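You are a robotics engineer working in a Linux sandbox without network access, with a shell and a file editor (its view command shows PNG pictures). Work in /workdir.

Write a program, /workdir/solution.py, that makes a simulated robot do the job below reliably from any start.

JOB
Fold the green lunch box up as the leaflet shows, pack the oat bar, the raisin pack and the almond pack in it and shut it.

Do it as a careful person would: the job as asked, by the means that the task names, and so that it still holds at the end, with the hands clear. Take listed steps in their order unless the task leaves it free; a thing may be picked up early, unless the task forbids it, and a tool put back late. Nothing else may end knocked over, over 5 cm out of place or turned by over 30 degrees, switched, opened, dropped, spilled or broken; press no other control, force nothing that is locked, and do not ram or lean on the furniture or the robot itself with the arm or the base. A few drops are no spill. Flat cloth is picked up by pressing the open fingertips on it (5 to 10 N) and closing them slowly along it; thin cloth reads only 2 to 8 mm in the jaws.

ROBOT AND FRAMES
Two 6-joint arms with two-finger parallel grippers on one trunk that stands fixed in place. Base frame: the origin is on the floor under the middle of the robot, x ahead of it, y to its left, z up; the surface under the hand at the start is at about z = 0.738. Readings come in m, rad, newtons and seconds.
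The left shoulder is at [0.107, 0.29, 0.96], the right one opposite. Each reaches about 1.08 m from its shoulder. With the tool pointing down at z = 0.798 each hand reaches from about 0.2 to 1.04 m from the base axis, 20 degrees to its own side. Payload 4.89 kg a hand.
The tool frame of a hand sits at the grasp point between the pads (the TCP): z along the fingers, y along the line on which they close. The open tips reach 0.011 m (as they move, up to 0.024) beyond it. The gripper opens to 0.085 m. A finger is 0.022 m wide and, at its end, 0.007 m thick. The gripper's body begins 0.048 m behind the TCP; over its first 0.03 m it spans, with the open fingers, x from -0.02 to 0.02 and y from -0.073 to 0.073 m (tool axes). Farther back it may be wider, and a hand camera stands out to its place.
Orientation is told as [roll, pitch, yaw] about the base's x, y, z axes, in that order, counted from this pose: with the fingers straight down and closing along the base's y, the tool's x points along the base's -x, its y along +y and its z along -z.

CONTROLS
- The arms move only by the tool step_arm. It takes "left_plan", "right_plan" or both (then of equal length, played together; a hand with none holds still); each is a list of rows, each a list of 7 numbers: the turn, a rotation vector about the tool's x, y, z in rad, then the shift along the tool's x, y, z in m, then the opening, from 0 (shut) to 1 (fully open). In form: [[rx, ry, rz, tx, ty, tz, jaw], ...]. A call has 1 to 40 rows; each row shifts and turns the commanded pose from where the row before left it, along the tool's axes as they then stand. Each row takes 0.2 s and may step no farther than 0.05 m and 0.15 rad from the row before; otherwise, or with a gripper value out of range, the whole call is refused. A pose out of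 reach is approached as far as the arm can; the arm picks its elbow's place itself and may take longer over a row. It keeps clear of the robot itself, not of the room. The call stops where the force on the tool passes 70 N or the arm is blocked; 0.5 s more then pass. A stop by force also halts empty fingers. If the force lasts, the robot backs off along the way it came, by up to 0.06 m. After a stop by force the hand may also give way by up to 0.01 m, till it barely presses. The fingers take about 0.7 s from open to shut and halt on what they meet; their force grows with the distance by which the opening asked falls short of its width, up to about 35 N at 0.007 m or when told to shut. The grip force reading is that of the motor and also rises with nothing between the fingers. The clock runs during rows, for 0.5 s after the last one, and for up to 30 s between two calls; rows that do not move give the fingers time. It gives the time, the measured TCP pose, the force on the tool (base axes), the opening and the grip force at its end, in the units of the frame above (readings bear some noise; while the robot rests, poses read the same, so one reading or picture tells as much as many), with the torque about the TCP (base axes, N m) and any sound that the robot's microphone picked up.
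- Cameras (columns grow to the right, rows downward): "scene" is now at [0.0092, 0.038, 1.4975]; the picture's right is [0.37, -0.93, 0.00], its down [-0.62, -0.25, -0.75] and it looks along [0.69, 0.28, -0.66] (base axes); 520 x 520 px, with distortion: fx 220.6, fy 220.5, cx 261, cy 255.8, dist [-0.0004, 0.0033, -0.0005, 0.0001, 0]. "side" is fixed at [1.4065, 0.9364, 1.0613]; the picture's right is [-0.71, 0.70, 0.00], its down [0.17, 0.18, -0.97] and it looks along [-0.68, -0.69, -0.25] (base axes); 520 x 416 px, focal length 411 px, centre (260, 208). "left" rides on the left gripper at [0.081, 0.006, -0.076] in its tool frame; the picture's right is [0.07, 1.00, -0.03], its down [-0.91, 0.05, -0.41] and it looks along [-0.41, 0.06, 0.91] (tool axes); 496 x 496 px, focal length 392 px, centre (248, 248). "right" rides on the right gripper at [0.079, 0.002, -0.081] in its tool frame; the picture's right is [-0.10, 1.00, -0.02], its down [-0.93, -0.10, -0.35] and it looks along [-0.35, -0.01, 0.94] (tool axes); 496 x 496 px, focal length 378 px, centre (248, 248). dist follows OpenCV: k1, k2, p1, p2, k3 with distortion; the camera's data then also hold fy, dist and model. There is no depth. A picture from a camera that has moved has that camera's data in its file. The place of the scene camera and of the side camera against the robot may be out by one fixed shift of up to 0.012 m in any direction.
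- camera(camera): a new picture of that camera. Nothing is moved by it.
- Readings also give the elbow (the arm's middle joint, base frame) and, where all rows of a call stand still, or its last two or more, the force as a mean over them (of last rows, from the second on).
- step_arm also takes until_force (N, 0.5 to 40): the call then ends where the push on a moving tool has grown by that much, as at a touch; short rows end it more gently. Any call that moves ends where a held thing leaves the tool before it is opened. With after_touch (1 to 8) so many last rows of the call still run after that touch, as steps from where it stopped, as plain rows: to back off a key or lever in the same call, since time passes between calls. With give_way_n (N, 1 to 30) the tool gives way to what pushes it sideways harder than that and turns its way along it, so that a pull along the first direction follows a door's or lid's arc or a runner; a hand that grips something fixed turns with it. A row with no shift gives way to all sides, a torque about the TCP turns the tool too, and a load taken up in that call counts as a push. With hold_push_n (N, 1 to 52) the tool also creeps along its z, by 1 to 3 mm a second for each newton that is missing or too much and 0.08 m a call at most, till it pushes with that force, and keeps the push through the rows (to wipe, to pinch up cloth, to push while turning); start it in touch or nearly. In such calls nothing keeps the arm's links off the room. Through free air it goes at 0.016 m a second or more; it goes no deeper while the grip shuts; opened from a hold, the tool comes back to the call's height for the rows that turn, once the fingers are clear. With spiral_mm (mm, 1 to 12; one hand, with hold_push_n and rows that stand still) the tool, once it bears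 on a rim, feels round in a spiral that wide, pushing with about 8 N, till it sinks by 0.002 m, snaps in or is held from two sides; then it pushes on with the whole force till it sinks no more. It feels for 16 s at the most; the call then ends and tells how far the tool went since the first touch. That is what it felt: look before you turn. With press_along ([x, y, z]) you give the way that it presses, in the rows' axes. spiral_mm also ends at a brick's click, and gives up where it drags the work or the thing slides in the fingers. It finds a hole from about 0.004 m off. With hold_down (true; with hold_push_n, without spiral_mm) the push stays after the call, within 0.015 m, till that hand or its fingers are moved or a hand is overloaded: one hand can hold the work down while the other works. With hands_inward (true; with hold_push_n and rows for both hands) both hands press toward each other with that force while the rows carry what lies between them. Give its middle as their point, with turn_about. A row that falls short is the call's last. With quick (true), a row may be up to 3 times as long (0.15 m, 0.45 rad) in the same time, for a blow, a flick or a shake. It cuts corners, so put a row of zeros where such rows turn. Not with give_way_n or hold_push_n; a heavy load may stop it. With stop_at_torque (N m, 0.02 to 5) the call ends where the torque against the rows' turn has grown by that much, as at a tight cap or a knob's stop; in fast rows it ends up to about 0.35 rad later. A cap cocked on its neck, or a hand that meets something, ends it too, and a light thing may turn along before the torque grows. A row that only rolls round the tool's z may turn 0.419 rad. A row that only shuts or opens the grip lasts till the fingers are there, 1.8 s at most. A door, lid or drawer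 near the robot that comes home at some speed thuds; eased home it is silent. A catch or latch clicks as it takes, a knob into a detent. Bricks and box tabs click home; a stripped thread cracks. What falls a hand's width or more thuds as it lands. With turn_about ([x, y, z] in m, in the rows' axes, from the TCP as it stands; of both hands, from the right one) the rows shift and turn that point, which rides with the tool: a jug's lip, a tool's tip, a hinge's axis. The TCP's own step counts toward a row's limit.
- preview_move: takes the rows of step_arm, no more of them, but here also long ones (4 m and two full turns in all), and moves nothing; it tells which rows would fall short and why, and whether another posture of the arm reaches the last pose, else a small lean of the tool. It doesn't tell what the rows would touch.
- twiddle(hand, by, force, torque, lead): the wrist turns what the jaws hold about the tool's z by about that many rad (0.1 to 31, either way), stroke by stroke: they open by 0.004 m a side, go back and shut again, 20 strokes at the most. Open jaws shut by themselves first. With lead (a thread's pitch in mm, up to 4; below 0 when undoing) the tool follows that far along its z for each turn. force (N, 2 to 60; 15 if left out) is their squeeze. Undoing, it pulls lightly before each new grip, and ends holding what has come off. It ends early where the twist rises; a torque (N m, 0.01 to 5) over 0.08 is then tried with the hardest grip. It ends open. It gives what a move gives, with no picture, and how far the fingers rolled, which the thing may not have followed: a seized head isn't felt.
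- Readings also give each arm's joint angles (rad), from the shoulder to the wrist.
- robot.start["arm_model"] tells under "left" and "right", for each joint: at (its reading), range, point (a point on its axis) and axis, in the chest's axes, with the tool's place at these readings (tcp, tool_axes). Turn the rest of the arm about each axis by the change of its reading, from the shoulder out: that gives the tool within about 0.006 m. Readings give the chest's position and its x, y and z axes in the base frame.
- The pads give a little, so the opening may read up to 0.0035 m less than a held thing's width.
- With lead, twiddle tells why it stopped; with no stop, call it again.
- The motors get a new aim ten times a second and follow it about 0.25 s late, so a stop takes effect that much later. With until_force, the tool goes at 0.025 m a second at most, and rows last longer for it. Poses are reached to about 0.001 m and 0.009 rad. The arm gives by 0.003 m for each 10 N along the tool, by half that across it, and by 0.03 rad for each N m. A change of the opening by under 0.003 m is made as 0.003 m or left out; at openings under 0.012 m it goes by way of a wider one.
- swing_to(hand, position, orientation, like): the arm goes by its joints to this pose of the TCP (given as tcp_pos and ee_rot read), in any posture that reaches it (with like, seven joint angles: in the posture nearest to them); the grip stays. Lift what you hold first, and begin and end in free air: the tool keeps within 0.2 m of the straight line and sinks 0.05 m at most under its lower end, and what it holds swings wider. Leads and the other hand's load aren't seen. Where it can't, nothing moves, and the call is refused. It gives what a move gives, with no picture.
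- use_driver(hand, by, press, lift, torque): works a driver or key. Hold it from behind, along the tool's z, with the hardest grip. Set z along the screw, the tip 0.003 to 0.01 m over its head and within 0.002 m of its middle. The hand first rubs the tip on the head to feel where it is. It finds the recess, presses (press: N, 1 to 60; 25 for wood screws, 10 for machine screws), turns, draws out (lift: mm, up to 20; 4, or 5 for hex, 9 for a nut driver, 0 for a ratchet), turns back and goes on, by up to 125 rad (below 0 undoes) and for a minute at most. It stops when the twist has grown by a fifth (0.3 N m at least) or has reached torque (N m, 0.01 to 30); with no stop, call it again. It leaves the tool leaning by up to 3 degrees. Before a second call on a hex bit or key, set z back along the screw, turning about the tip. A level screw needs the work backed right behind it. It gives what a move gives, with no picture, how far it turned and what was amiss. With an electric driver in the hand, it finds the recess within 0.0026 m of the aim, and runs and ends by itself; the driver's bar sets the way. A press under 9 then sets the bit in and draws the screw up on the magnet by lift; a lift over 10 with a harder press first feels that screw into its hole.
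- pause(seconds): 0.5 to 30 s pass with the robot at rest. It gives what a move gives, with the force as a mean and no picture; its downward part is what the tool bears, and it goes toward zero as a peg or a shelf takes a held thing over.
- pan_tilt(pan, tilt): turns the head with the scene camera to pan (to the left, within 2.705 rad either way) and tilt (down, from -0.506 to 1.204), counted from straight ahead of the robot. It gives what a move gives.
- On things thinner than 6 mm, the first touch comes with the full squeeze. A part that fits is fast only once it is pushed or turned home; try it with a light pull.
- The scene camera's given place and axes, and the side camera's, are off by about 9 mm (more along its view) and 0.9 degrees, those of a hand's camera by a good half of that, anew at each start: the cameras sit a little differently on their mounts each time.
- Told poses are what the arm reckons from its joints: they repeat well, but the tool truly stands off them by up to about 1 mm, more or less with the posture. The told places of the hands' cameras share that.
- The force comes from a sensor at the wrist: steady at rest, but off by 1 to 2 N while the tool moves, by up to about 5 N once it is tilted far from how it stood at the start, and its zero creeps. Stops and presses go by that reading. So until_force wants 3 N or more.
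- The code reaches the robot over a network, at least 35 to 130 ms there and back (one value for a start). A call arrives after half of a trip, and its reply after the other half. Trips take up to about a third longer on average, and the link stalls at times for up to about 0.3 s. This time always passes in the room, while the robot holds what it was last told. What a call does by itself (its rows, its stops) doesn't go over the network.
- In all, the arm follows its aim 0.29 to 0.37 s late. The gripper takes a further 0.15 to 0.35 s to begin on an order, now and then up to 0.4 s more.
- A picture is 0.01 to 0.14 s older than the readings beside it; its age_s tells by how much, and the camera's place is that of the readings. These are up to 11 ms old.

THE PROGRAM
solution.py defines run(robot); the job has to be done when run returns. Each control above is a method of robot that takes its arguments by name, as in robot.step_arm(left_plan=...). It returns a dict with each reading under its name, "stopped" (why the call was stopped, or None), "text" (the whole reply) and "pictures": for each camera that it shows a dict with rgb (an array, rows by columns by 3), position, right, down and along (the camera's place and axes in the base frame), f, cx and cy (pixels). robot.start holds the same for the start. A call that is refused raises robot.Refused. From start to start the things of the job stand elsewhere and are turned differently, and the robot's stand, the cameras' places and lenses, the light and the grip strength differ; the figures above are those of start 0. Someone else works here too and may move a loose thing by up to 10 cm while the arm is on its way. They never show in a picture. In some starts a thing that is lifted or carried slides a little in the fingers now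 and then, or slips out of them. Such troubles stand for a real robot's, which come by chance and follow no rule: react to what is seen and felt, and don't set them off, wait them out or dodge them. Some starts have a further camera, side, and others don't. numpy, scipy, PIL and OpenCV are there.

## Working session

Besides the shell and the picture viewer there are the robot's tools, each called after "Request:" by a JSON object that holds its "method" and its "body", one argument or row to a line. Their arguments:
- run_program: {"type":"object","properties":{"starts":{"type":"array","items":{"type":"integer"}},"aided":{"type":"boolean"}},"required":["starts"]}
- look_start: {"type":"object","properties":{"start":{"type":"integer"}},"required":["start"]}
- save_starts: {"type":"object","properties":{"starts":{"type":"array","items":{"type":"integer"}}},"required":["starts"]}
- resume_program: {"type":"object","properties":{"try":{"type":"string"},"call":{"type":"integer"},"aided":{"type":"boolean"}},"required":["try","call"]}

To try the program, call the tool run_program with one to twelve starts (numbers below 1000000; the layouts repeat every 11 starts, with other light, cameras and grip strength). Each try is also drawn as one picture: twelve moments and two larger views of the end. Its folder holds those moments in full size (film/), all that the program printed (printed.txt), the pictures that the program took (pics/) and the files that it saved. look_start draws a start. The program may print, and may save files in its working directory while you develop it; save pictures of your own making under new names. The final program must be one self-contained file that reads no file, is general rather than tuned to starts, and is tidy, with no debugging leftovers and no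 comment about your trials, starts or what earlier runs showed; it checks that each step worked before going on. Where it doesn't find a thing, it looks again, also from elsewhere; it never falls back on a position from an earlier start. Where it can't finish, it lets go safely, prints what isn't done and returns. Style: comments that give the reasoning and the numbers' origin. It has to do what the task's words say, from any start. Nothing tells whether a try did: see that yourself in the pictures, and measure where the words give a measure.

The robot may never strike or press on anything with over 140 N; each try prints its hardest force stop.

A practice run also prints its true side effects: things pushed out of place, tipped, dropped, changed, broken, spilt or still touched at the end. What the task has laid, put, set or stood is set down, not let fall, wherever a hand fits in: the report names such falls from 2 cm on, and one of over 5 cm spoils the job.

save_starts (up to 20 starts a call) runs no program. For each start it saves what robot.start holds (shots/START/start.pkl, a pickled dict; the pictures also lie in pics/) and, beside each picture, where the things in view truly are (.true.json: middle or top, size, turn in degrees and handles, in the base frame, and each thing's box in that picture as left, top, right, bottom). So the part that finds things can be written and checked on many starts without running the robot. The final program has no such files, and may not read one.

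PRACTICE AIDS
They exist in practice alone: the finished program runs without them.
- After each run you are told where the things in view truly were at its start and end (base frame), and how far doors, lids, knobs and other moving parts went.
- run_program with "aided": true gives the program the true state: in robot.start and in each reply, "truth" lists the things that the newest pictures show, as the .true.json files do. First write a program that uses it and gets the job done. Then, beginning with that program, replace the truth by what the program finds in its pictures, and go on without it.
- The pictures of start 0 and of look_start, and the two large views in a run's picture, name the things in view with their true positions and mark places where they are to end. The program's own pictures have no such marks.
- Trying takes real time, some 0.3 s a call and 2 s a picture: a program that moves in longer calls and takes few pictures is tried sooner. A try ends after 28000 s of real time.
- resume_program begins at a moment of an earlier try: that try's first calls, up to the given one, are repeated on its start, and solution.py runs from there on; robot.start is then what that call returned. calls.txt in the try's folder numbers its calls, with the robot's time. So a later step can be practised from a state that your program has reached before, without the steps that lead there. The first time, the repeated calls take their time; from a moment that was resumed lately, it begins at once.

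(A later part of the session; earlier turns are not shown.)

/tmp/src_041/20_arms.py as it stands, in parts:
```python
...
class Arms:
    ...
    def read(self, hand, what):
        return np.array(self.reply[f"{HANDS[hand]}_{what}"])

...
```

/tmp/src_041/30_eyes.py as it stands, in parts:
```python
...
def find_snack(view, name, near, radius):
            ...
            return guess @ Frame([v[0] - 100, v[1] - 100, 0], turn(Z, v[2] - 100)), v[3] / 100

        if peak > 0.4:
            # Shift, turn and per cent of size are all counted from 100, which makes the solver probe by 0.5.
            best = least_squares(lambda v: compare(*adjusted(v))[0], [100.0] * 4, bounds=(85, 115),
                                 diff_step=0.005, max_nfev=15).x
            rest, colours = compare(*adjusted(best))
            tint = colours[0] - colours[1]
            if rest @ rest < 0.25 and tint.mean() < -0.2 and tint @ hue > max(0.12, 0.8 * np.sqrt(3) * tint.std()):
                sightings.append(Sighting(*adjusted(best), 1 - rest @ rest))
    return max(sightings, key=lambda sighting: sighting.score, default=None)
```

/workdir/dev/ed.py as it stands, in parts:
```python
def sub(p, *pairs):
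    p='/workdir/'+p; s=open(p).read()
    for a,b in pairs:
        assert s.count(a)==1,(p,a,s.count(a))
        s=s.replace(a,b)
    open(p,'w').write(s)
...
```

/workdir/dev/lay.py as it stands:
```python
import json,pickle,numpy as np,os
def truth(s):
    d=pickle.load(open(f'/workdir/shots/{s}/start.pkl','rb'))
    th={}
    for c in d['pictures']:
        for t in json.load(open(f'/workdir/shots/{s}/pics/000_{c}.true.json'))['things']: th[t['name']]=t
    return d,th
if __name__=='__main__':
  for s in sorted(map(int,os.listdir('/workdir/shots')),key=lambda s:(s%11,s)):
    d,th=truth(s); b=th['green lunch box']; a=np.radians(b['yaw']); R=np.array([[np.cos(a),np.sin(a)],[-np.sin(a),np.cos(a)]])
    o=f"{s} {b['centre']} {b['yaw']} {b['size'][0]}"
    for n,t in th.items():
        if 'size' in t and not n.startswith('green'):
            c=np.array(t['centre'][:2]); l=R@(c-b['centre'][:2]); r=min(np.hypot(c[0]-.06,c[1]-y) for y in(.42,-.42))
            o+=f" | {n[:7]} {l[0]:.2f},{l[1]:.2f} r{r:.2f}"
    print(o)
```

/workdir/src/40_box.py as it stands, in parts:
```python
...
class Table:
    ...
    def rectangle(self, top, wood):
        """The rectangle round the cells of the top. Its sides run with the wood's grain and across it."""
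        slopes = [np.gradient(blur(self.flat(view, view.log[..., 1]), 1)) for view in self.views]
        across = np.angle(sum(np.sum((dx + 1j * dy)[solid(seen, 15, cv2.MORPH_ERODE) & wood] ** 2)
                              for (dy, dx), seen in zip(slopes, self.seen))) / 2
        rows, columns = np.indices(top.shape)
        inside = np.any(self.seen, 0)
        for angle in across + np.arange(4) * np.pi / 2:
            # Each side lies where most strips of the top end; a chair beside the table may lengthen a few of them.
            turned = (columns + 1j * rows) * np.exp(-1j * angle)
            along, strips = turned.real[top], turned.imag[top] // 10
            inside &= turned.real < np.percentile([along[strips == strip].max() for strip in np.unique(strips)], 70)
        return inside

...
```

```bash
cd /workdir && cat src/85_snacks.py src/90_run.py dev/hook.py dev/mk.sh dev/sum.py dev/test_plan.py dev/test_snack.py dev/resume.py dev/load.py
```

```text
# ---------------------------------------------------------------- handling the snacks

def snack_outline(name, sighting):
    half = np.array([SNACKS[name].length, SNACKS[name].width, 0]) * sighting.scale / 2
    return sighting.place(half * [(1, 1, 0), (1, -1, 0), (-1, -1, 0), (-1, 1, 0)])


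def spot_snack(bench, name, views):
    """The best sighting of a snack on the table, anywhere in these views."""
    best = None
    for view in views:
        eye, along = view.camera.p, view.camera.R[:, 2]
        sighting = find_snack(view, name, eye + along * (bench.height + SNACK_HEIGHT - eye[2]) / along[2], 380)
        if sighting and (not best or sighting.score > best.score):
            best = sighting
        if best and best.score > 0.9:
            break
    return best


def sight_in_box(bench, name, hand):
    """Look for a snack in the open box, on its floor or on another snack."""
    box = bench.box.place
    view = bench.shoot(hand, box([15 * hand, -70, 370]), box([0, 0, 0]), -box.R[:, 1])
    sightings = [find_snack(view, name, box(Z * (CARD + layer * SNACK_HEIGHT)), 70) for layer in (1, 2)]
    return min(filter(None, sightings), key=lambda sighting: abs(sighting.scale - bench.snacks[name].scale), default=None)


def sight_snack(bench, name):
    """Look at a snack where it was last seen, else from higher up, else over the whole table."""
    near = bench.snacks[name].place.p
    hand = min(HANDS, key=lambda hand: np.linalg.norm(near - bench.room.shoulders[hand]))
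    inward = (bench.room.shoulders[hand] - near) * [1, 1, 0]
    sighting = sight_in_box(bench, name, hand) if any(bench.box.angles.values()) and packed(bench, name) else None
    for distance in (380, 500):
        eye = near + distance * tilt(inward, np.interp(np.linalg.norm(inward), [700, 1050], [10, 40]))
        sighting = sighting or find_snack(bench.shoot(hand, eye, near, inward), name, near, distance / 2)
    sighting = sighting or spot_snack(bench, name, bench.survey())
    if not sighting:
        raise Setback(f"the {name} is lost")
    bench.snacks[name] = sighting


def grip_on(lean):
    """The hand on a snack, in the snack's frame: across it, 9 mm down its sides, and leaning toward its -x."""
    return tip(-9 * Z, tilt(-X, lean), -X, 40).opened(None)


def ways_round(place):
    """The snack's frame either way round, as far as the wrist (175 degrees from the arm's plane) can follow."""
    return [way for way in (place, place @ Frame(R=turn(Z, 180))) if abs(way.yaw) < 125]


def pick(bench, name, hand, place, lean):
    """Take hold of a snack; gives its frame."""
    arms, grip = bench.arms, grip_on(lean).opened(OPEN)
    bench.travel(hand, place @ grip.back(70))
    sighting = find_snack(bench.eyes.view(hand), name, place.p, 40)
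    if not sighting:
        raise Setback(f"the {name} has been moved")
    seen = min(ways_round(sighting.place), key=lambda way: abs((place.inverse() @ way).yaw))
    if abs((place.inverse() @ seen).yaw) > 15:
        raise Setback(f"the {name} has been turned")
    width = SNACKS[name].width * sighting.scale
    grip = seen @ grip.opened(width + 26)
    arms.move(hand, [grip.back(30)] * 2)
    if arms.touch(hand, grip, 5):
        raise Setback(f"the fingers met something over the {name}")
    arms.move(hand, [grip.opened(width + 6)])
    for jaw in span(width + 2, width - 10, by=3):
        arms.move(hand, [grip.opened(jaw)] * 2)
        if arms.read(hand, "grasp_force") > 6:
            return seen
    raise Setback(f"the fingers shut without the {name}")


def set_down(bench, hand, pose):
    """Lower the snack till it bears on something, and let it go."""
    arms = bench.arms
    arms.touch(hand, pose.moved(-4 * Z))
    pose = arms.aim[hand].opened(arms.width(hand) + 10)
    arms.move(hand, [pose] * 3 + [pose.back(30)], step=10)


def slide_way(*places):
    """The snack carried low through these places: 24 mm clear the other snacks, and a slip does no harm."""
    return [place.moved(24 * Z) for place in passage(places, 6)]


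def carry(bench, name, hand, place, lean, way):
    """Pick a snack up, take it along a way of its own frames and set it down at the last."""
    grip = grip_on(lean)
    bench.make_way(hand, *(step.p for step in way))
    place = pick(bench, name, hand, place, lean)
    try:
        bench.arms.move(hand, [place.moved(24 * Z) @ grip] * 2 + [step @ grip for step in way[1:-1]], step=16, carrying=True)
        set_down(bench, hand, way[-1] @ grip)
    finally:
        last = bench.arms.aim[hand] @ grip.inverse()
        bench.snacks[name] = bench.snacks[name]._replace(place=Frame([*last.p[:2], place.p[2]]))


def drag_snack(bench, name, hand, goal):
    """Draw a snack that can't be gripped where it lies under the fingertips. Leaning them away reaches farther."""
    arms, top = bench.arms, bench.snacks[name].place.p
    inward = (bench.room.shoulders[hand] - top) * [1, 1, 0]
    poses = [tip(top + Z * 7 * np.sin(np.radians(lean)), tilt(inward, lean), side * np.cross(Z, inward))
             for lean in range(0, 61, 5) for side in (-1, 1)]
    pose = max((pose for pose in poses if abs(heading(pose)) < 150),
               key=lambda pose: min(bench.room.spare(hand, pose.p, pose.R), 12))
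    shift = (goal - top) * min(1, 180 / np.linalg.norm(goal - top))
    bench.travel_alone(hand, pose.back(60).moved(40 * Z).opened(OPEN), top + shift)
    sighting = find_snack(bench.eyes.view(hand), name, top, 30)
    if not sighting or np.linalg.norm(sighting.place.p - top) > 12:
        raise Setback(f"the {name} has been moved")
    arms.move(hand, [pose.back(60).moved(40 * Z)] * 3 + [pose.moved(12 * Z)], step=20)
    touched = arms.touch(hand, pose.moved(-7 * Z))
    if not touched:
        raise Setback(f"the fingers missed the {name}")
    pose = touched.moved(-2.5 * Z)          # 5 N, which food bears without a dent
    arms.move(hand, [pose] * 2 + [pose.moved(shift)] * 2, step=12)
    bench.snacks[name] = sighting._replace(place=Frame(top + shift))


def shift_snack(bench, name, outlines, yaw, attempt):
    """Move a snack to, or toward, the nearest spot that is well clear of these outlines and all else."""
    room, table, grip = bench.room, bench.room.table, grip_on(0)
    spots = np.array([(x, y, bench.height + SNACK_HEIGHT) for x in range(330, 960, 15) for y in range(-600, 601, 15)])
    goals = [Frame(spot, turn(Z, yaw)) for spot in spots]
    others = [snack_outline(other, sighting) for other, sighting in bench.snacks.items() if other != name]
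    free = np.min([table.at(table.to_edge, spots) - 50, table.at(table.distances(others), spots) - 70,
                   table.at(table.distances(outlines), spots) - 65], 0)
    options = []
    for hand in HANDS:
        there = np.minimum(free, room.spare_at(goals, hand, [grip]) - 30).clip(None, 35)
        for place in ways_round(bench.snacks[name].place):
            here = room.spare_at([place], hand, [grip])[0]
            merit = there + min(here, 15) - 0.03 * np.linalg.norm(spots - place.p, axis=1) - 0.02 * abs(place.yaw - yaw)
            merit -= 0.08 * np.maximum(crossing(hand, spots), crossing(hand, place.p))
            options.append((merit.max(), here, hand, place, goals[merit.argmax()]))
    _, here, hand, place, goal = max(options, key=lambda option: option[0])
    if here > 0 and attempt % 3 < 2:          # two grips in vain: the fingers may have no room beside it
        carry(bench, name, hand, place, 0, slide_way(place, goal) + [goal])
    else:
        drag_snack(bench, name, hand, goal.p)


def handle_snack(bench, name, what, action, done):
    for attempt in range(9):
        if done():
            return
        if attempt < 8:
            try:
                action(attempt)
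            except Setback as setback:
                print(f"{what}: {setback}")
            sight_snack(bench, name)
    raise Setback(f"could not {what}")


def clear_snacks(bench, places, margin):
    """Set those snacks aside that lie within the margin of the flat blank at any of these places."""
    table, outlines = bench.room.table, [panel for place in places for panel in footprint(place)]
    distances = table.distances(outlines)
    for name in SNACKS:
        handle_snack(bench, name, f"set the {name} aside",
                     lambda attempt: shift_snack(bench, name, outlines, places[-1].yaw + 90, attempt),
                     lambda: table.at(distances, snack_outline(name, bench.snacks[name])).min() > margin)


# ---------------------------------------------------------------- packing

def packed(bench, name):
    x, y, _ = np.abs(bench.box.place.inverse()(bench.snacks[name].place.p))
    return x < 80 and y < 50


def berth(bench, name, side):
    """Where a snack that comes from this side goes (box frame), and how the hand leans on it. The two packs lie
    side by side, a finger apart, and are rolled inward so that the knuckles clear the side walls. The bar is too long
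    to join them and goes on top, slanting so that the hand passes between the wing and the front wall."""
    if name == "oat bar":
        return Frame([-8 * side, 3, CARD + 2 * SNACK_HEIGHT], turn(Z, 90 + 60 * side)), 13
    for other in SNACKS:
        if other != name and packed(bench, other):
            side = -np.sign(bench.box.place.inverse()(bench.snacks[other].place.p)[0])
    x = SNACKS[name].width * bench.snacks[name].scale / 2 + 10
    return Frame([x * side, 2, CARD + SNACK_HEIGHT + 3], turn(Y, -10 * side) @ turn(Z, 90)), 22


def pack_snack(bench, name, attempt):
    """Carry a snack low round the box to its front corner, over the wall there and in from under the flap."""
    room, box = bench.room, bench.box.place
    outline = [box([(-93, -56, 0), (93, -56, 0), (93, 105, 0), (-93, 105, 0)])]          # with the lid leant back
    room.to_box = room.table.distances(outline)
    x, y, z = box.inverse()(bench.snacks[name].place.p)
    side = 1 if x > 0 else -1
    goal, lean = berth(bench, name, side)
    gates = ([(np.clip(x, -180, 180), -135)] if y < -135 else
             [(180 * side, np.clip(y, -45, 260))] * bool(abs(x) < 180) + [(180 * side, -45)])
    gates = [Frame([*gate, z], turn(Z, goal.yaw)) for gate in gates]
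    inside = [gates[-1].moved(72 * Z)] + [Frame([goal.p[0], y, z], goal.R) for y, z in ((-42, 88), (-5, 82), (1, 50))]
    options = []
    for hand in HANDS:
        for place in ways_round(bench.snacks[name].place):
            way = slide_way(place, *(box @ gate for gate in gates))
            spare = min(room.spare_at(way, hand, [grip_on(lean)]).min(), 135 - max(abs(step.yaw) for step in way))
            cost = 0.05 * abs(place.yaw - way[-1].yaw) + 0.08 * crossing(hand, [place.p, box.p]).max()
            options.append((min(spare, 20) - cost, spare, hand, place, way))
    options = [option for option in options if option[1] > 5]
    if not options:
        return shift_snack(bench, name, outline, box.yaw + 90, attempt)
    _, _, hand, place, way = max(options, key=lambda option: option[0])
    carry(bench, name, hand, place, lean, way + [box @ step for step in inside for _ in range(2)] + [box @ goal])
    pose = bench.arms.aim[hand]
    bench.arms.move(hand, [(box @ step @ grip_on(lean)).opened(pose.jaw) for step in inside[2:0:-1]])


def pack_snacks(bench):
    for name in SNACKS:
        sight_snack(bench, name)
        handle_snack(bench, name, f"pack the {name}", lambda attempt: pack_snack(bench, name, attempt),
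                     lambda: packed(bench, name))
        bench.look()
    bench.room.to_box[:] = np.inf


# ---------------------------------------------------------------- the job

def take_stock(bench):
    """Find the blank, the table's height and extent, and the snacks."""
    views = spot_blank(bench)
    feel_height(bench)
    bench.room.table = table = Table(views, bench.height)
    for name in SNACKS:
        bench.snacks[name] = spot_snack(bench, name, views) or spot_snack(bench, name, bench.survey(420))
        if not bench.snacks[name]:
            raise Setback(f"the {name} is nowhere to be seen")
    table.find_top(footprint(table.find_blank().place) + [snack_outline(*snack) for snack in bench.snacks.items()])


def lay_out(bench):
    """Clear the way and slide the blank along it. Where room is short, it is set more closely once the cameras have
    been calibrated on it."""
    route, spare = choose_route(bench.room, bench.box.place)
    clear_snacks(bench, passage(route), 18)
    for place in route[1:]:
        slide_blank(bench, place, 25)
    bench.look(calibrate=True)
    slide_blank(bench, route[-1], max(spare, 8))
    for name in SNACKS:
        sight_snack(bench, name)
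    clear_snacks(bench, [bench.box.place], 35)
    bench.look()


STEPS = [("look over the table", take_stock), ("lay the blank out", lay_out),
         ("fold the front and back wall up", fold_long_walls), ("fold the ears in", fold_ears),
         ("raise the side walls", raise_sides), ("roll the inner walls in", roll_sides),
         ("fold the lid's wings and flap", fold_lid), ("pack the snacks", pack_snacks), ("shut the lid", shut_lid)]


def run(robot):
    bench = Bench(robot)
    for number, (_, work) in enumerate(STEPS):
        try:
            work(bench)
        except (Setback, robot.Refused) as reason:
            print(f"Giving up, as {reason}. Not done: {', '.join(what for what, _ in STEPS[number:])}.")
            break
    for hand in HANDS:
        with suppress(Setback, robot.Refused):
            bench.make_way(hand)


# ======== dev hook
import pickle, time, sys, traceback, builtins
np.set_printoptions(precision=1, suppress=True, linewidth=200)
OPT = dict(truth=False, upto=99, state=None, verbose=False)
def log(*a): open('log.txt', 'a').write(' '.join(str(x) for x in a) + '\n')
def print(*a): log('!!', *a)
def tname(n):
    if isinstance(n, str): return {'lid': 'lid', 'flap': 'tuck flap'}[n]
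    if n[0] == 'wall': return ('front', 'back')[n[1] > 0] + ' wall'
    return HANDS[n[1]] + ' ' + (('front', 'back')[n[2] > 0] + ' ear' if n[0] == 'ear' else dict(outer='outer wall', rim='wall top', inner='inner wall', wing='lid wing')[n[0]])
def margins(room, g): return ' '.join(w.__name__[:-5] + ':%d,%d' % tuple(room.spare_for([g], h, w)[0] for h in HANDS) for w in (ear_work, side_work, roll_work, wing_work, flap_work, back_work, push_work, front_work, lid_work, tuck_work)) + ' look:' + ','.join('%d' % min(room.spare_at([g], h, [lookout(h, n)], lookout(-h, n))[0] for h in HANDS) for n in range(4))
def short(n): return ''.join(w[0] for w in tname(n).split())
class Spy:
    def __init__(s, robot):
        s.rb, s.T, s.n, s.fresh, s.t = robot, {}, 0, set(), 0; s.Refused = robot.Refused; s.start = robot.start; s.note(robot.start)
    def note(s, r):
        t = r.get('truth'); t = t['things'] if isinstance(t, dict) else t
        for x in t or []: s.T[x['name']] = x; s.fresh.add(x['name'])
        s.t = r.get('time', s.t)
    def __getattr__(s, k):
        def call(**kw):
            r = getattr(s.rb, k)(**kw); s.n += 1; s.note(r)
            ex = [l[:110] for l in r['text'].split('\n') if ('heard' in l or 'out of reach' in l or 'stopped' in l and 'until_force' not in kw and ('held thing' not in l or OPT['verbose']))]
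            if ex: log('   >>', s.n, ex)
            return r
        return call
DUMP = []
_vi = View.__init__
def vi(s, p, hand, tool, errors):
    _vi(s, p, hand, tool, errors); s.raw = ({**{k: v for k, v in p.items() if k != 'rgb'}, 'png': cv2.imencode('.png', np.array(p['rgb']))[1]}, hand, (tool.p, tool.R))
View.__init__ = vi
def true_box(z):
    b = SPY.T.get('green lunch box')
    return b and Box(Frame([1000 * b['centre'][0], 1000 * b['centre'][1], z], turn(Z, b['yaw'])), {n: SPY.T.get('green lunch box ' + tname(n), {}).get('now', 0) if n != 'floor' else 0 for n in PANELS})
def flatbox(b): return b and (b.place.p, b.place.yaw, b.angles)
_fit = fit_box
def fit_box(views, box, loose=(), expected=None, calibrate=False):
    t0 = time.process_time(); er = {h: (e.p, e.R) for h, e in views[0].errors.items()}
    b, q = _fit(views, box, loose, expected, calibrate); t = true_box(b.place.p[2])
    DUMP.append(dict(n=SPY.n, views=[v.raw for v in views], box=flatbox(box), loose=loose, expected=expected, calibrate=calibrate, errors=er, true=flatbox(t), got=flatbox(b), q=q))
    d = (t or box).place.inverse() @ b.place; m = box.place.inverse() @ b.place
    if len(views) > 3 or t and np.linalg.norm(d.p) > (13 if len(views) > 1 else 5) or OPT['verbose']:
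        ang = ' '.join(f"{short(n)}={b.angles[n]:.0f}" + (f"/{t.angles[n]:.0f}" if t else '') for n in PANELS if n != 'floor' and len(views) > 3 and (n in (expected or {}) or n[0] not in ('rim', 'inner') and (abs(b.angles[n] - (t or box).angles[n]) > 7 or abs(b.angles[n] - box.angles[n]) > 9)))
        log(f"{SPY.n} fit{len(views)} q{q:.2f} mv {m.p[0]:.0f},{m.p[1]:.0f},{m.yaw:.0f}" + (f" err {d.p[0]:.0f},{d.p[1]:.0f},{d.yaw:.0f}" if t else ''), ang)
    if OPT['truth'] and t and len(views) > 3:
        b = Box(b.place, {n: t.angles[n] if (n in loose or n in (expected or {})) else b.angles[n] for n in PANELS})
    return b, q
_choose = choose_route
def choose_route(room, start):
    rt = _choose(room, start); g = rt[0][-1]; log('place', len(rt[0]), int(rt[1]), g.p, round(g.yaw), margins(room, g), SPY.T.get('green lunch box', {}).get('foot_top_z')); return rt
_top = Table.find_top
def top(s, known):
    pickle.dump(dict(views=[v.raw for v in s.views], height=s.plane.p[2], known=known, box=flatbox(BENCH.box), start={k: SPY.start[k] for k in ('chest position', 'arm_model')}), open('survey.pkl', 'wb')); _top(s, known)
Table.find_top = top
_ss = sight_snack
def sight_snack(bench, name):
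    _ss(bench, name); g = bench.snacks[name]; t = SPY.T.get(name); b = bench.box.place.inverse() @ g.place
    log(SPY.n, name[:3], 'box %.0f,%.0f,%.0f yaw %.0f s%.2f q%.2f' % (*b.p, b.yaw, g.scale, g.score), 'err %.0f,%.0f' % tuple(g.place.p[:2] - 1000 * np.array(t['centre'][:2])) + f" tilt {t['tilt']}" if t else '')
_pick = pick
def pick(bench, name, hand, place, lean):
    r = _pick(bench, name, hand, place, lean); a = bench.arms; log(SPY.n, 'pick', HANDS[hand], 'jaw %.1f w %.1f F %.0f' % (a.aim[hand].jaw, a.width(hand), a.read(hand, 'grasp_force')), SPY.T.get(name, {}).get('size', '')); return r
_bi = Bench.__init__
def bi(s, robot):
    global BENCH; BENCH = s; _bi(s, robot)
Bench.__init__ = bi
_run = run
def run(robot):
    global SPY; SPY = Spy(robot); del STEPS[OPT['upto']:]; t0 = time.time()
    try: _run(SPY)
    except Exception: log(traceback.format_exc()[-900:])
    finally: pickle.dump(DUMP, open('fits.pkl', 'wb')); log('end', SPY.n, 'calls', SPY.t, 's; real', int(time.time() - t0), 'cpu', int(time.process_time()))
#!/bin/bash
# no args: final program. Otherwise: with the dev hook and these options, e.g. mk.sh "truth=True,upto=3" [extra files]
cat /workdir/src/*.py > /workdir/solution.py
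if [ $# -gt 0 ]; then cat /workdir/dev/hook.py >> /workdir/solution.py; echo "OPT.update($1)" >> /workdir/solution.py; shift; [ $# -gt 0 ] && cat "$@" >> /workdir/solution.py; fi
python3 -m py_compile /workdir/solution.py
#!/usr/bin/env python3
# terse logs of the last run call (or of the given dirs)
import sys,glob,re,os
ds=sorted(glob.glob('/workdir/runs/*'),key=lambda d:[int(x) for x in re.findall(r'\d+',os.path.basename(d))])
ds=sys.argv[1:] or [d for d in ds if os.path.basename(d)[:3]==os.path.basename(ds[-1])[:3]]
for d in ds:
    o=[]
    for l in open(d+'/log.txt'):
        l=l.strip(); m=re.match(r'(\d+) fit(\d) q(\S+) mv (\S+)(?: err (\S+))?(.*)',l)
        if m:
            big=lambda s,t:s and max(abs(int(x)) for x in s.split(','))>t
            a=[x for x in m[6].split() if not re.match(r'[lr][fb]e=0/|[lr][fb]e=(9[5-9]|10\d)/(89|90)',x)]
            a=[x.split('/')[0] if '/' in x and abs(eval(x.split('=')[1].replace('/','-(')+')'))<4 else x for x in a]
            a+=['q'+m[3]]*(float(m[3])<.88)+['mv'+m[4]]*bool(big(m[4],4))+[f'err{m[2]}:{m[5]}']*bool(big(m[5],2))
            if a: o.append('['+' '.join(a).replace('=','')+']')
        elif 'click' in l: o.append('c'*l.count('click'))
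        elif ' box ' in l and re.match(r'\d+ (alm|rai|oat)',l): w=l.split(); o.append(f'{w[0]}{w[1]}({w[3]};{w[5]})'+('tilt'+w[-1] if 'tilt' in l and w[-1]!='0' else ''))
        elif ' pick ' in l: w=l.split(); o.append(f'pick{w[2][0].upper()}{w[8]}')
        elif l.startswith('place'): o.append(' '.join(l[:l.index('ear')].split()))
        else: o.append('\n'+l[:170]+'\n')
    print('==',os.path.basename(d),' '.join(o).replace('\n \n','\n').strip())
exec(open('/workdir/dev/load.py').read()); T=[]
for f in sys.argv[1:]:
    D=pickle.load(open(f+'/survey.pkl','rb')); V=mkviews(D['views']); tb=Table(V,D['height']); box=mkbox(D['box']); t=time.time()
    tb.find_top(D['known']); room=Room(D['start']); room.table=tb
    try: rt,sp=choose_route(room,box.place); g=rt[-1]; print(len(rt),int(sp),end=" ")
    except Setback as e: print(e); g=box.place
    print(f.split('_')[-1],g.p[:2],round(g.yaw),'%.0fs'%(time.time()-t),margins(room,g))
    col=(sum(tb.flat(v,np.exp(v.log))*m[...,None] for v,m in zip(V,tb.seen))/np.maximum(sum(tb.seen),1)[...,None]).clip(0,255).astype('uint8')[...,::-1].copy()
    for m,c in((tb.to_edge>0,(255,255,0)),(tb.to_obstacle==0,(0,0,255)),(tb.distances(footprint(g))<3,(0,255,255))): cv2.drawContours(col,cv2.findContours(np.uint8(m),1,1)[0],-1,c,2)
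    T.append(cv2.putText(cv2.resize(col.transpose(1,0,2)[::-1,::-1][:,40:-80],None,fx=.5,fy=.5,interpolation=cv2.INTER_AREA),f.split('_')[-1],(3,14),0,.5,(0,255,255)))
while len(T)%4:T.append(T[0]*0)
cv2.imwrite('/tmp/o.png',np.vstack([np.hstack(T[i:i+4]) for i in range(0,len(T),4)]))
import sys,glob,time; sys.path.insert(0,'/workdir/dev')
from lay import *
from multiprocessing import Pool
for f in sorted(glob.glob('/workdir/src/*.py')): exec(open(f).read())
cv2.setNumThreads(1)
def one(s):
    d,th=truth(s); o=[]
    for h,c in HANDS.items():
        tool=Frame(1000*np.array(d[c+'_tcp_pos']),np.diag([-1.,1,-1])); v=View(d['pictures'][c],h,tool,{h:Frame()})
        for n in SNACKS:
            t=th[n]; p=1000*np.array([*t['centre'][:2],t['foot_top_z'][1]]); F=Frame(p,turn(Z,t['yaw']))
            q=v.pixels(F([(a*500*t['size'][0],b*500*t['size'][1],0) for a in(-1,1) for b in(-1,1)])).astype(int)
            vis=sum(0<=a<496 and 0<=b<496 and v.free[b,a]>0 for a,b in q)
            r=find_snack(v,n,[tool.p[0]+150,tool.p[1],p[2]],400)
            if r: e=F.inverse()@r.place; o.append((s,c,n,vis,round(e.p[0]),round(e.p[1]),round(e.yaw),round(r.scale*SNACKS[n].length-1000*t['size'][0]),round(float(r.score),2)))
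            elif vis==4: o.append((s,c,n,'MISS',round(np.linalg.norm(p-v.camera.p))))
    return o
if __name__=='__main__':
    t=time.time(); R=sum(Pool().map(one,sorted(map(int,os.listdir('/workdir/shots')))),[]); print(time.time()-t,os.cpu_count())
    ok=[r for r in R if r[3]!='MISS' and max(map(abs,r[4:7]))<22]
    print(len(ok),'err sd',np.std([r[4:8] for r in ok],0),'mean',np.mean([r[4:8] for r in ok],0),'score',np.percentile([r[8] for r in ok],[0,5,25,50]))
    for r in R:
        if r not in ok: print(r)


# ======== dev: rebuild the bench of an earlier try at a call
def rebench(robot, run, call):
    global SPY; SPY = Spy(robot)
    S = pickle.load(open(f'/workdir/runs/{run}/survey.pkl', 'rb')); F = pickle.load(open(f'/workdir/runs/{run}/fits.pkl', 'rb'))
    SPY.start = {**robot.start, **S['start']}; b = Bench(SPY); b.height = S['height']
    f = [f for f in F if f['n'] <= call and len(f['views']) > 1][-1]
    b.box = Box(Frame(f['got'][0], turn(Z, f['got'][1])), f['got'][2])
    b.eyes.errors.update({h: Frame(*e) for h, e in f['errors'].items()})
    er = {h: Frame() for h in HANDS}
    b.room.table = Table([View({**p, 'rgb': cv2.imdecode(p['png'], 1)}, h, Frame(*t), er) for p, h, t in S['views']], b.height); _top(b.room.table, S['known'])
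    return b
def ang(*names): return ' '.join('%s=%.0f' % (short(n), SPY.T.get('green lunch box ' + tname(n), {}).get('now', -99)) for n in names)
def tipat(b, h):
    p = b.box.place.inverse() @ b.arms.pose(h); return p(Z * tip_length(b.arms.width(h)))
def force(b, h): return b.arms.read(h, 'force') @ b.box.place.R
def boxerr(b): t = b.box.place.inverse() @ true_box(b.height).place; return '%.0f,%.0f' % tuple(t.p[:2])
def trace(b, hand, stroke, names, every=4, travel=True):
    if travel: b.hop(hand, stroke[0])
    i = 0
    for moving, part in groupby(stroke, lambda item: isinstance(item, Frame)):
        part = list(part)
        if not moving: b.arms.wait(sum(part)); log('w', force(b, hand), ang(*names)); continue
        k = 0
        while k < len(part):
            n = every(i) if callable(every) else every
            b.arms.move(hand, [b.box.place @ p for p in part[k:k + n]]); i += len(part[k:k + n]); k += n
            log(i, tipat(b, hand).round(), force(b, hand), ang(*names), boxerr(b))
import sys,glob,time,pickle
for f in sorted(glob.glob('/workdir/src/*.py')): exec(open(f).read())
np.set_printoptions(precision=1,suppress=True,linewidth=200)
h_=open('/workdir/dev/hook.py').read(); exec(h_[h_.index('def tname'):h_.index('class Spy')])
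def mkviews(raws,er=None):
    er={h:Frame(*e) for h,e in er.items()} if er else {h:Frame() for h in HANDS}
    return [View({**p,'rgb':cv2.imdecode(p['png'],1)},h,Frame(*t),er) for p,h,t in raws]
def mkbox(b): return Box(Frame(b[0],turn(Z,b[1])),b[2])
```

```bash
cd /workdir && dev/mk.sh && ls runs | tail -50 && nproc && ls runs/*/survey.pkl
```

```text
019_start0
020_start0
021_start0
022_start0
023_start0
024_start0
025_start0
026_start0
027_start0
028_start0
029_start0
030_start0
031_start0
032_start0
033_start0
034_start1
034_start14
034_start26
034_start8
034_start9
037_start1
038_start1
039_start0
039_start2
039_start3
039_start8
040_start3
041_start0
041_start2
041_start3
041_start8
042_start0
043_start0
044_start2
044_start3
044_start4
044_start5
044_start6
044_start7
044_start8
044_start9
045_start5
046_start5
047_start5
048_start7
049_start7
050_start4
051_start4
052_start4
053_start4
2
runs/034_start1/survey.pkl
runs/034_start14/survey.pkl
runs/034_start26/survey.pkl
runs/034_start8/survey.pkl
runs/034_start9/survey.pkl
runs/037_start1/survey.pkl
runs/038_start1/survey.pkl
runs/039_start0/survey.pkl
runs/039_start2/survey.pkl
runs/039_start3/survey.pkl
runs/039_start8/survey.pkl
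runs/041_start0/survey.pkl
runs/041_start2/survey.pkl
runs/041_start3/survey.pkl
runs/041_start8/survey.pkl
runs/044_start2/survey.pkl
runs/044_start3/survey.pkl
runs/044_start4/survey.pkl
runs/044_start5/survey.pkl
runs/044_start6/survey.pkl
runs/044_start7/survey.pkl
runs/044_start8/survey.pkl
runs/044_start9/survey.pkl
```

```bash
cd /workdir && cat /tmp/t3.py; cat dev/test_fit.py; cat dev/why.py
```

```text
exec(open('/workdir/dev/load.py').read()); import json
src=open('/workdir/src/30_eyes.py').read()
exec(src[src.index('def find_snack'):].replace("            if rest @ rest <","            print(round(peak,2),best,round(rest@rest,2),tint*10)\n            if rest @ rest <").replace("    sightings = []","    print([round(p[0],2) for p in sorted(peaks,key=lambda e:-e[0])[:8]]); sightings = []"))
def pv(f):
    j=json.load(open(f+'.json')); j['rgb']=cv2.imread(f+'.png')[...,::-1]
    return View(j,1,Frame([5000,0,0]),{1:Frame()})
v=pv('runs/044_start8/pics/054_right'); v.free[:]=1
e,a=v.camera.p,v.camera.R[:,2]; near=e+a*(754-e[2])/a[2]; print(near,v.K[0,0])
s=find_snack(v,'oat bar',near,60); print(s and (s.place.p,s.scale,s.score))
cv2.imwrite('/tmp/o.png',cv2.resize(np.hstack([cv2.imread(f'runs/044_start8/pics/{n}.png') for n in ('054_right','081_right')]),None,fx=.7,fy=.7))
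exec(open('/workdir/dev/load.py').read())
# usage: test_fit.py run_dir [n ...]  (with n: draws these fits)
D=pickle.load(open(sys.argv[1]+'/fits.pkl','rb')); N=list(map(int,sys.argv[2:])); R=[]
for d in D:
    if (d['n'] not in N) if N else (len(d['views'])!=4): continue
    V=mkviews(d['views'],d['errors']); t0=time.time(); b0=mkbox(d['box'])
    loose=[n for n,p in PANELS.items() if len(V)==4 and p.parent and (n in d['loose'] or p.parent in d['loose'])]
    b,q=fit_box(V,b0,loose,d['expected'],d['calibrate']); t=mkbox(d['true'] or d['got']); e=t.place.inverse()@b.place
    print(d['n'],f'{time.time()-t0:.0f}s q{q:.2f}',e.p[:2],' '.join(f"{short(n)}={b.angles[n]:.0f}/{t.angles[n]:.0f}" for n in PANELS if abs(b.angles[n]-t.angles[n])>3 or n in (d['expected'] or {})))
    if N: R+=[np.hstack([np.exp(v.log)[...,::-1].clip(0,255) for v in V]),np.hstack([255*cv2.resize(np.dstack([silhouette(v,b.frames(),2),*[shrink(greenness(v,b0.frames()),2)]*2]),v.green.shape[::-1])*v.free[...,None] for v in V])]
if R: W=max(r.shape[1] for r in R); cv2.imwrite('/tmp/o.png',cv2.resize(np.vstack([np.pad(r,((0,0),(0,W-r.shape[1]),(0,0))) for r in R]),None,fx=.7,fy=.7,interpolation=cv2.INTER_AREA))
exec(open('/workdir/dev/load.py').read())
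D=pickle.load(open(sys.argv[1]+'/survey.pkl','rb')); V=mkviews(D['views']); tb=Table(V,D['height']); tb.find_top(D['known']); room=Room(D['start']); room.table=tb; r=room.RADII
def why(P,h,w):
    stroke,hold=w(h); ways=[[p.above(z) for p in e for z in(0,170,OVER_BOX)] for e in((hold,hold.back(100)),(stroke[0],stroke[-1]))]; o={}
    for hh,ps,other in((-h,ways[0],lookout(h)),(h,distinct(stroke+ways[1]),hold)):
        q=P@other; O=room.posture(-hh,q.p,q.R)[0]
        for p in ps:
            q=P@p; B,re=room.posture(hh,q.p,q.R); G=np.linalg.norm(B[:,None]-O,axis=-1)-r[:,None]-r; G[:5,:5]=99
            for k,v in(('reach',np.array([re])),('obs',np.hypot(tb.at(tb.to_obstacle,B),(B[:,2]-P.p[2]-350).clip(0))-r),('plate',np.hypot((B[:,0]-160).clip(0),(B[:,2]-812).clip(0))-r),('arm',G.min(1))):
                o[k]=min(o.get(k,(99,)),(int(v.min()),HANDS[hh][0],int(v.argmin()),int(B[v.argmin(),2]-P.p[2])))
    return ' '.join('%s%d(%s%d z%d)'%(k,*v) for k,v in o.items() if v[0]<15)
for a in sys.argv[2:]:
    x,y,yaw=map(float,a.split(',')); P=Frame([x,y,D['height']],turn(Z,yaw)); print('==',a,'edge',tb.at(tb.to_edge,P([(190,30,0),(190,-30,0)])))
    for w in (ear_work, side_work, roll_work, wing_work, flap_work, back_work, push_work, front_work, lid_work, tuck_work):
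        t=[why(P,h,w) for h in HANDS]
        if all(t) or any(t) and w in(ear_work,side_work,roll_work,wing_work): print('  ',w.__name__[:-5],' | '.join(t))
```

```bash
cd /workdir && time python3 dev/test_plan.py runs/041_start0 runs/038_start1 runs/044_start{2,3,4,5,6,7,8,9}
```

```text
2 35 start0 [540. -24.] -100 13s ear:57,46 side:57,57 roll:57,57 wing:57,57 flap:-34,35 back:-31,38 push:-1,57 front:57,57 lid:57,57 tuck:57,57 look:57,57,36,57
2 36 start1 [528.   0.] -80 15s ear:58,45 side:58,58 roll:58,58 wing:58,58 flap:36,-12 back:39,-9 push:58,1 front:58,58 lid:58,58 tuck:58,58 look:58,58,52,58
3 29 start2 [ 540. -192.] -70 10s ear:57,37 side:57,57 roll:30,56 wing:57,56 flap:-55,37 back:-53,50 push:-45,29 front:17,57 lid:50,27 tuck:42,57 look:57,57,53,57
3 13 start3 [ 516. -204.] -70 4s ear:49,13 side:58,58 roll:28,53 wing:23,58 flap:-55,36 back:-55,58 push:-55,54 front:13,35 lid:41,25 tuck:40,58 look:58,58,58,58
2 22 start4 [540.  60.] -120 6s ear:58,58 side:58,58 roll:58,39 wing:29,58 flap:-18,22 back:-14,48 push:-35,32 front:58,26 lid:31,57 tuck:58,51 look:58,58,2,58
3 25 start5 [576. -12.] -110 8s ear:58,58 side:58,58 roll:58,58 wing:31,58 flap:-73,31 back:-70,33 push:-59,58 front:58,53 lid:51,58 tuck:58,58 look:34,58,-18,58
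2 35 start6 [552.   0.] -110 10s ear:58,58 side:58,58 roll:58,56 wing:56,58 flap:-48,48 back:-44,50 push:-31,58 front:58,52 lid:51,58 tuck:58,58 look:58,58,3,58
2 16 start7 [564. -48.] -100 6s ear:58,46 side:58,58 roll:58,58 wing:58,58 flap:-69,19 back:-65,22 push:-34,58 front:58,58 lid:58,58 tuck:58,58 look:47,58,5,58
2 35 start8 [552.  48.] -80 12s ear:35,58 side:58,58 roll:58,58 wing:58,58 flap:35,-53 back:38,-50 push:58,-22 front:58,58 lid:58,58 tuck:58,58 look:58,58,23,58
2 36 start9 [564. -48.] -105 14s ear:58,54 side:58,58 roll:58,58 wing:58,58 flap:-74,38 back:-71,40 push:-50,58 front:58,58 lid:58,58 tuck:58,58 look:41,58,-4,58
real	1m45.201s
user	1m45.389s
sys	0m1.492s
```

View /tmp/o.png

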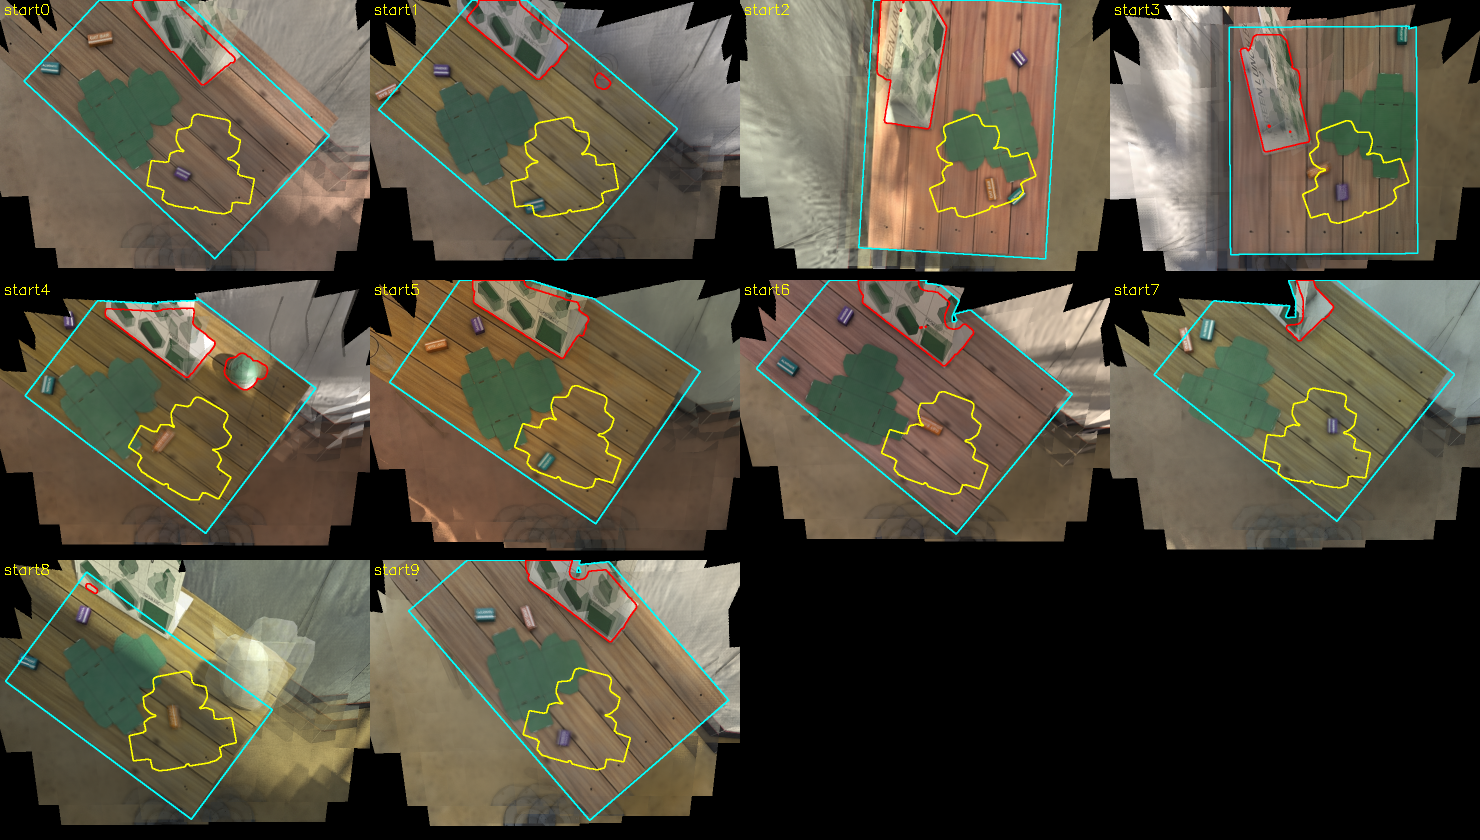

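```bash
cd /workdir && cat dev/ed.py && python3 - <<'E'
exec(open('/workdir/dev/ed.py').read())
sub('src/40_box.py',("""            # Each side lies where most strips of the top end; a chair beside the table may lengthen a few of them.
""","""            # A side lies where most strips of the top end, as a chair beside the table may lengthen a few of them.
            # Far sides go by the longest strip, as what stands on the table hides them.
"""),("""            inside &= turned.real < np.percentile([along[strips == strip].max() for strip in np.unique(strips)], 70)
""","""            ends = [along[strips == strip].max() for strip in np.unique(strips)]
            inside &= turned.real < np.percentile(ends, 100 if np.cos(angle) > 0.3 else 70)
"""))
E
time python3 dev/test_plan.py runs/041_start0 runs/038_start1 runs/044_start{2,3,4,5,6,7,8,9} runs/039_start8 runs/041_start8
```

```text
def sub(p, *pairs):
    p='/workdir/'+p; s=open(p).read()
    for a,b in pairs:
        assert s.count(a)==1,(p,a,s.count(a))
        s=s.replace(a,b)
    open(p,'w').write(s)
def cut(p, a, b, new):
    p='/workdir/'+p; s=open(p).read(); i=s.index(a); j=s.index(b,i) if b else len(s)
    open(p,'w').write(s[:i]+new+s[j:])
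2 35 start0 [540. -24.] -100 13s ear:57,46 side:57,57 roll:57,57 wing:57,57 flap:-34,35 back:-31,38 push:-1,57 front:57,57 lid:57,57 tuck:57,57 look:57,57,36,57
2 36 start1 [528.   0.] -80 16s ear:58,45 side:58,58 roll:58,58 wing:58,58 flap:36,-12 back:39,-9 push:58,1 front:58,58 lid:58,58 tuck:58,58 look:58,58,52,58
3 29 start2 [ 540. -192.] -70 10s ear:57,37 side:57,57 roll:30,56 wing:57,56 flap:-55,37 back:-53,50 push:-45,29 front:17,57 lid:50,27 tuck:42,57 look:57,57,53,57
3 13 start3 [ 516. -204.] -70 5s ear:49,13 side:58,58 roll:28,53 wing:23,58 flap:-55,36 back:-55,58 push:-55,54 front:13,35 lid:41,25 tuck:40,58 look:58,58,58,58
2 22 start4 [540.  60.] -120 6s ear:58,58 side:58,58 roll:58,39 wing:29,58 flap:-18,22 back:-14,48 push:-35,32 front:58,26 lid:31,57 tuck:58,51 look:58,58,2,58
3 25 start5 [576. -12.] -110 8s ear:58,58 side:58,58 roll:58,58 wing:31,58 flap:-73,31 back:-70,33 push:-59,58 front:58,53 lid:51,58 tuck:58,58 look:34,58,-18,58
2 35 start6 [552.   0.] -110 11s ear:58,58 side:58,58 roll:58,56 wing:56,58 flap:-48,48 back:-44,50 push:-31,58 front:58,52 lid:51,58 tuck:58,58 look:58,58,3,58
2 16 start7 [564. -48.] -100 7s ear:58,46 side:58,58 roll:58,58 wing:58,58 flap:-69,19 back:-65,22 push:-34,58 front:58,58 lid:58,58 tuck:58,58 look:47,58,5,58
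2 24 start8 [528. 108.] -110 6s ear:26,57 side:58,58 roll:58,48 wing:58,32 flap:24,-55 back:27,-55 push:26,-55 front:58,34 lid:38,58 tuck:58,57 look:58,58,51,58
2 36 start9 [564. -48.] -105 14s ear:58,54 side:58,58 roll:58,58 wing:58,58 flap:-74,38 back:-71,40 push:-50,58 front:58,58 lid:58,58 tuck:58,58 look:41,58,-4,58
2 24 start8 [528. 108.] -110 7s ear:26,57 side:58,58 roll:58,48 wing:58,31 flap:24,-55 back:27,-55 push:26,-55 front:58,34 lid:38,58 tuck:58,57 look:58,58,51,58
2 24 start8 [528. 108.] -110 7s ear:26,57 side:58,58 roll:58,48 wing:58,32 flap:24,-55 back:27,-55 push:26,-55 front:58,34 lid:38,58 tuck:58,57 look:58,58,51,58
real	1m55.094s
user	1m55.557s
sys	0m1.552s
```

View /tmp/o.png

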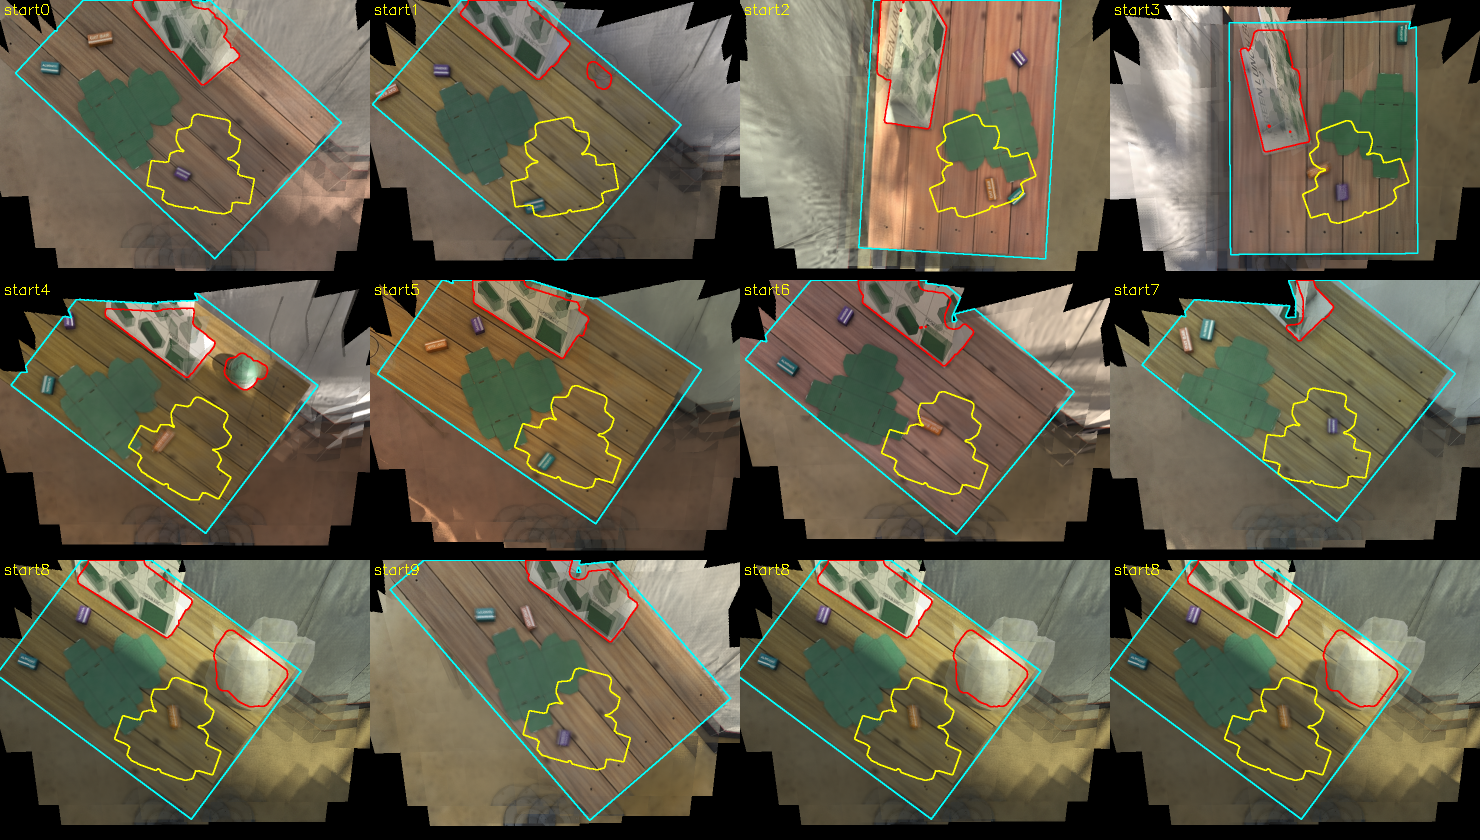

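```bash
cd /workdir && sed -i 's/if rest @ rest < 0.25 and/if rest @ rest < 0.5 and/' src/30_eyes.py && time python3 dev/test_snack.py
```

```text
126.5267448425293 2
72 err sd [4.74437207 4.83746232 0.93283303 2.1397455 ] mean [-0.06944444 -0.29166667  0.18055556  0.31944444] score [0.62   0.81   0.9375 0.95  ]
(2, 'left', 'oat bar', np.int64(2), 421, 155, 176, -4, 0.54)
(2, 'right', 'oat bar', np.int64(0), -25, -91, -57, 18, 0.5)
(18, 'left', 'oat bar', np.int64(0), -236, 96, -125, 2, 0.62)
(30, 'left', 'almond pack', np.int64(2), 20, -10, -179, 0, 0.53)
(33, 'left', 'almond pack', np.int64(2), 1, -8, -179, 3, 0.53)
(33, 'right', 'oat bar', np.int64(0), 501, -276, 128, -17, 0.59)
(35, 'left', 'oat bar', np.int64(2), 410, 169, 176, -8, 0.53)
(58, 'left', 'oat bar', np.int64(2), 27, -5, 3, -1, 0.66)
(63, 'left', 'almond pack', np.int64(2), 12, 5, -179, 3, 0.52)
real	2m6.914s
user	4m7.481s
sys	0m0.776s
```

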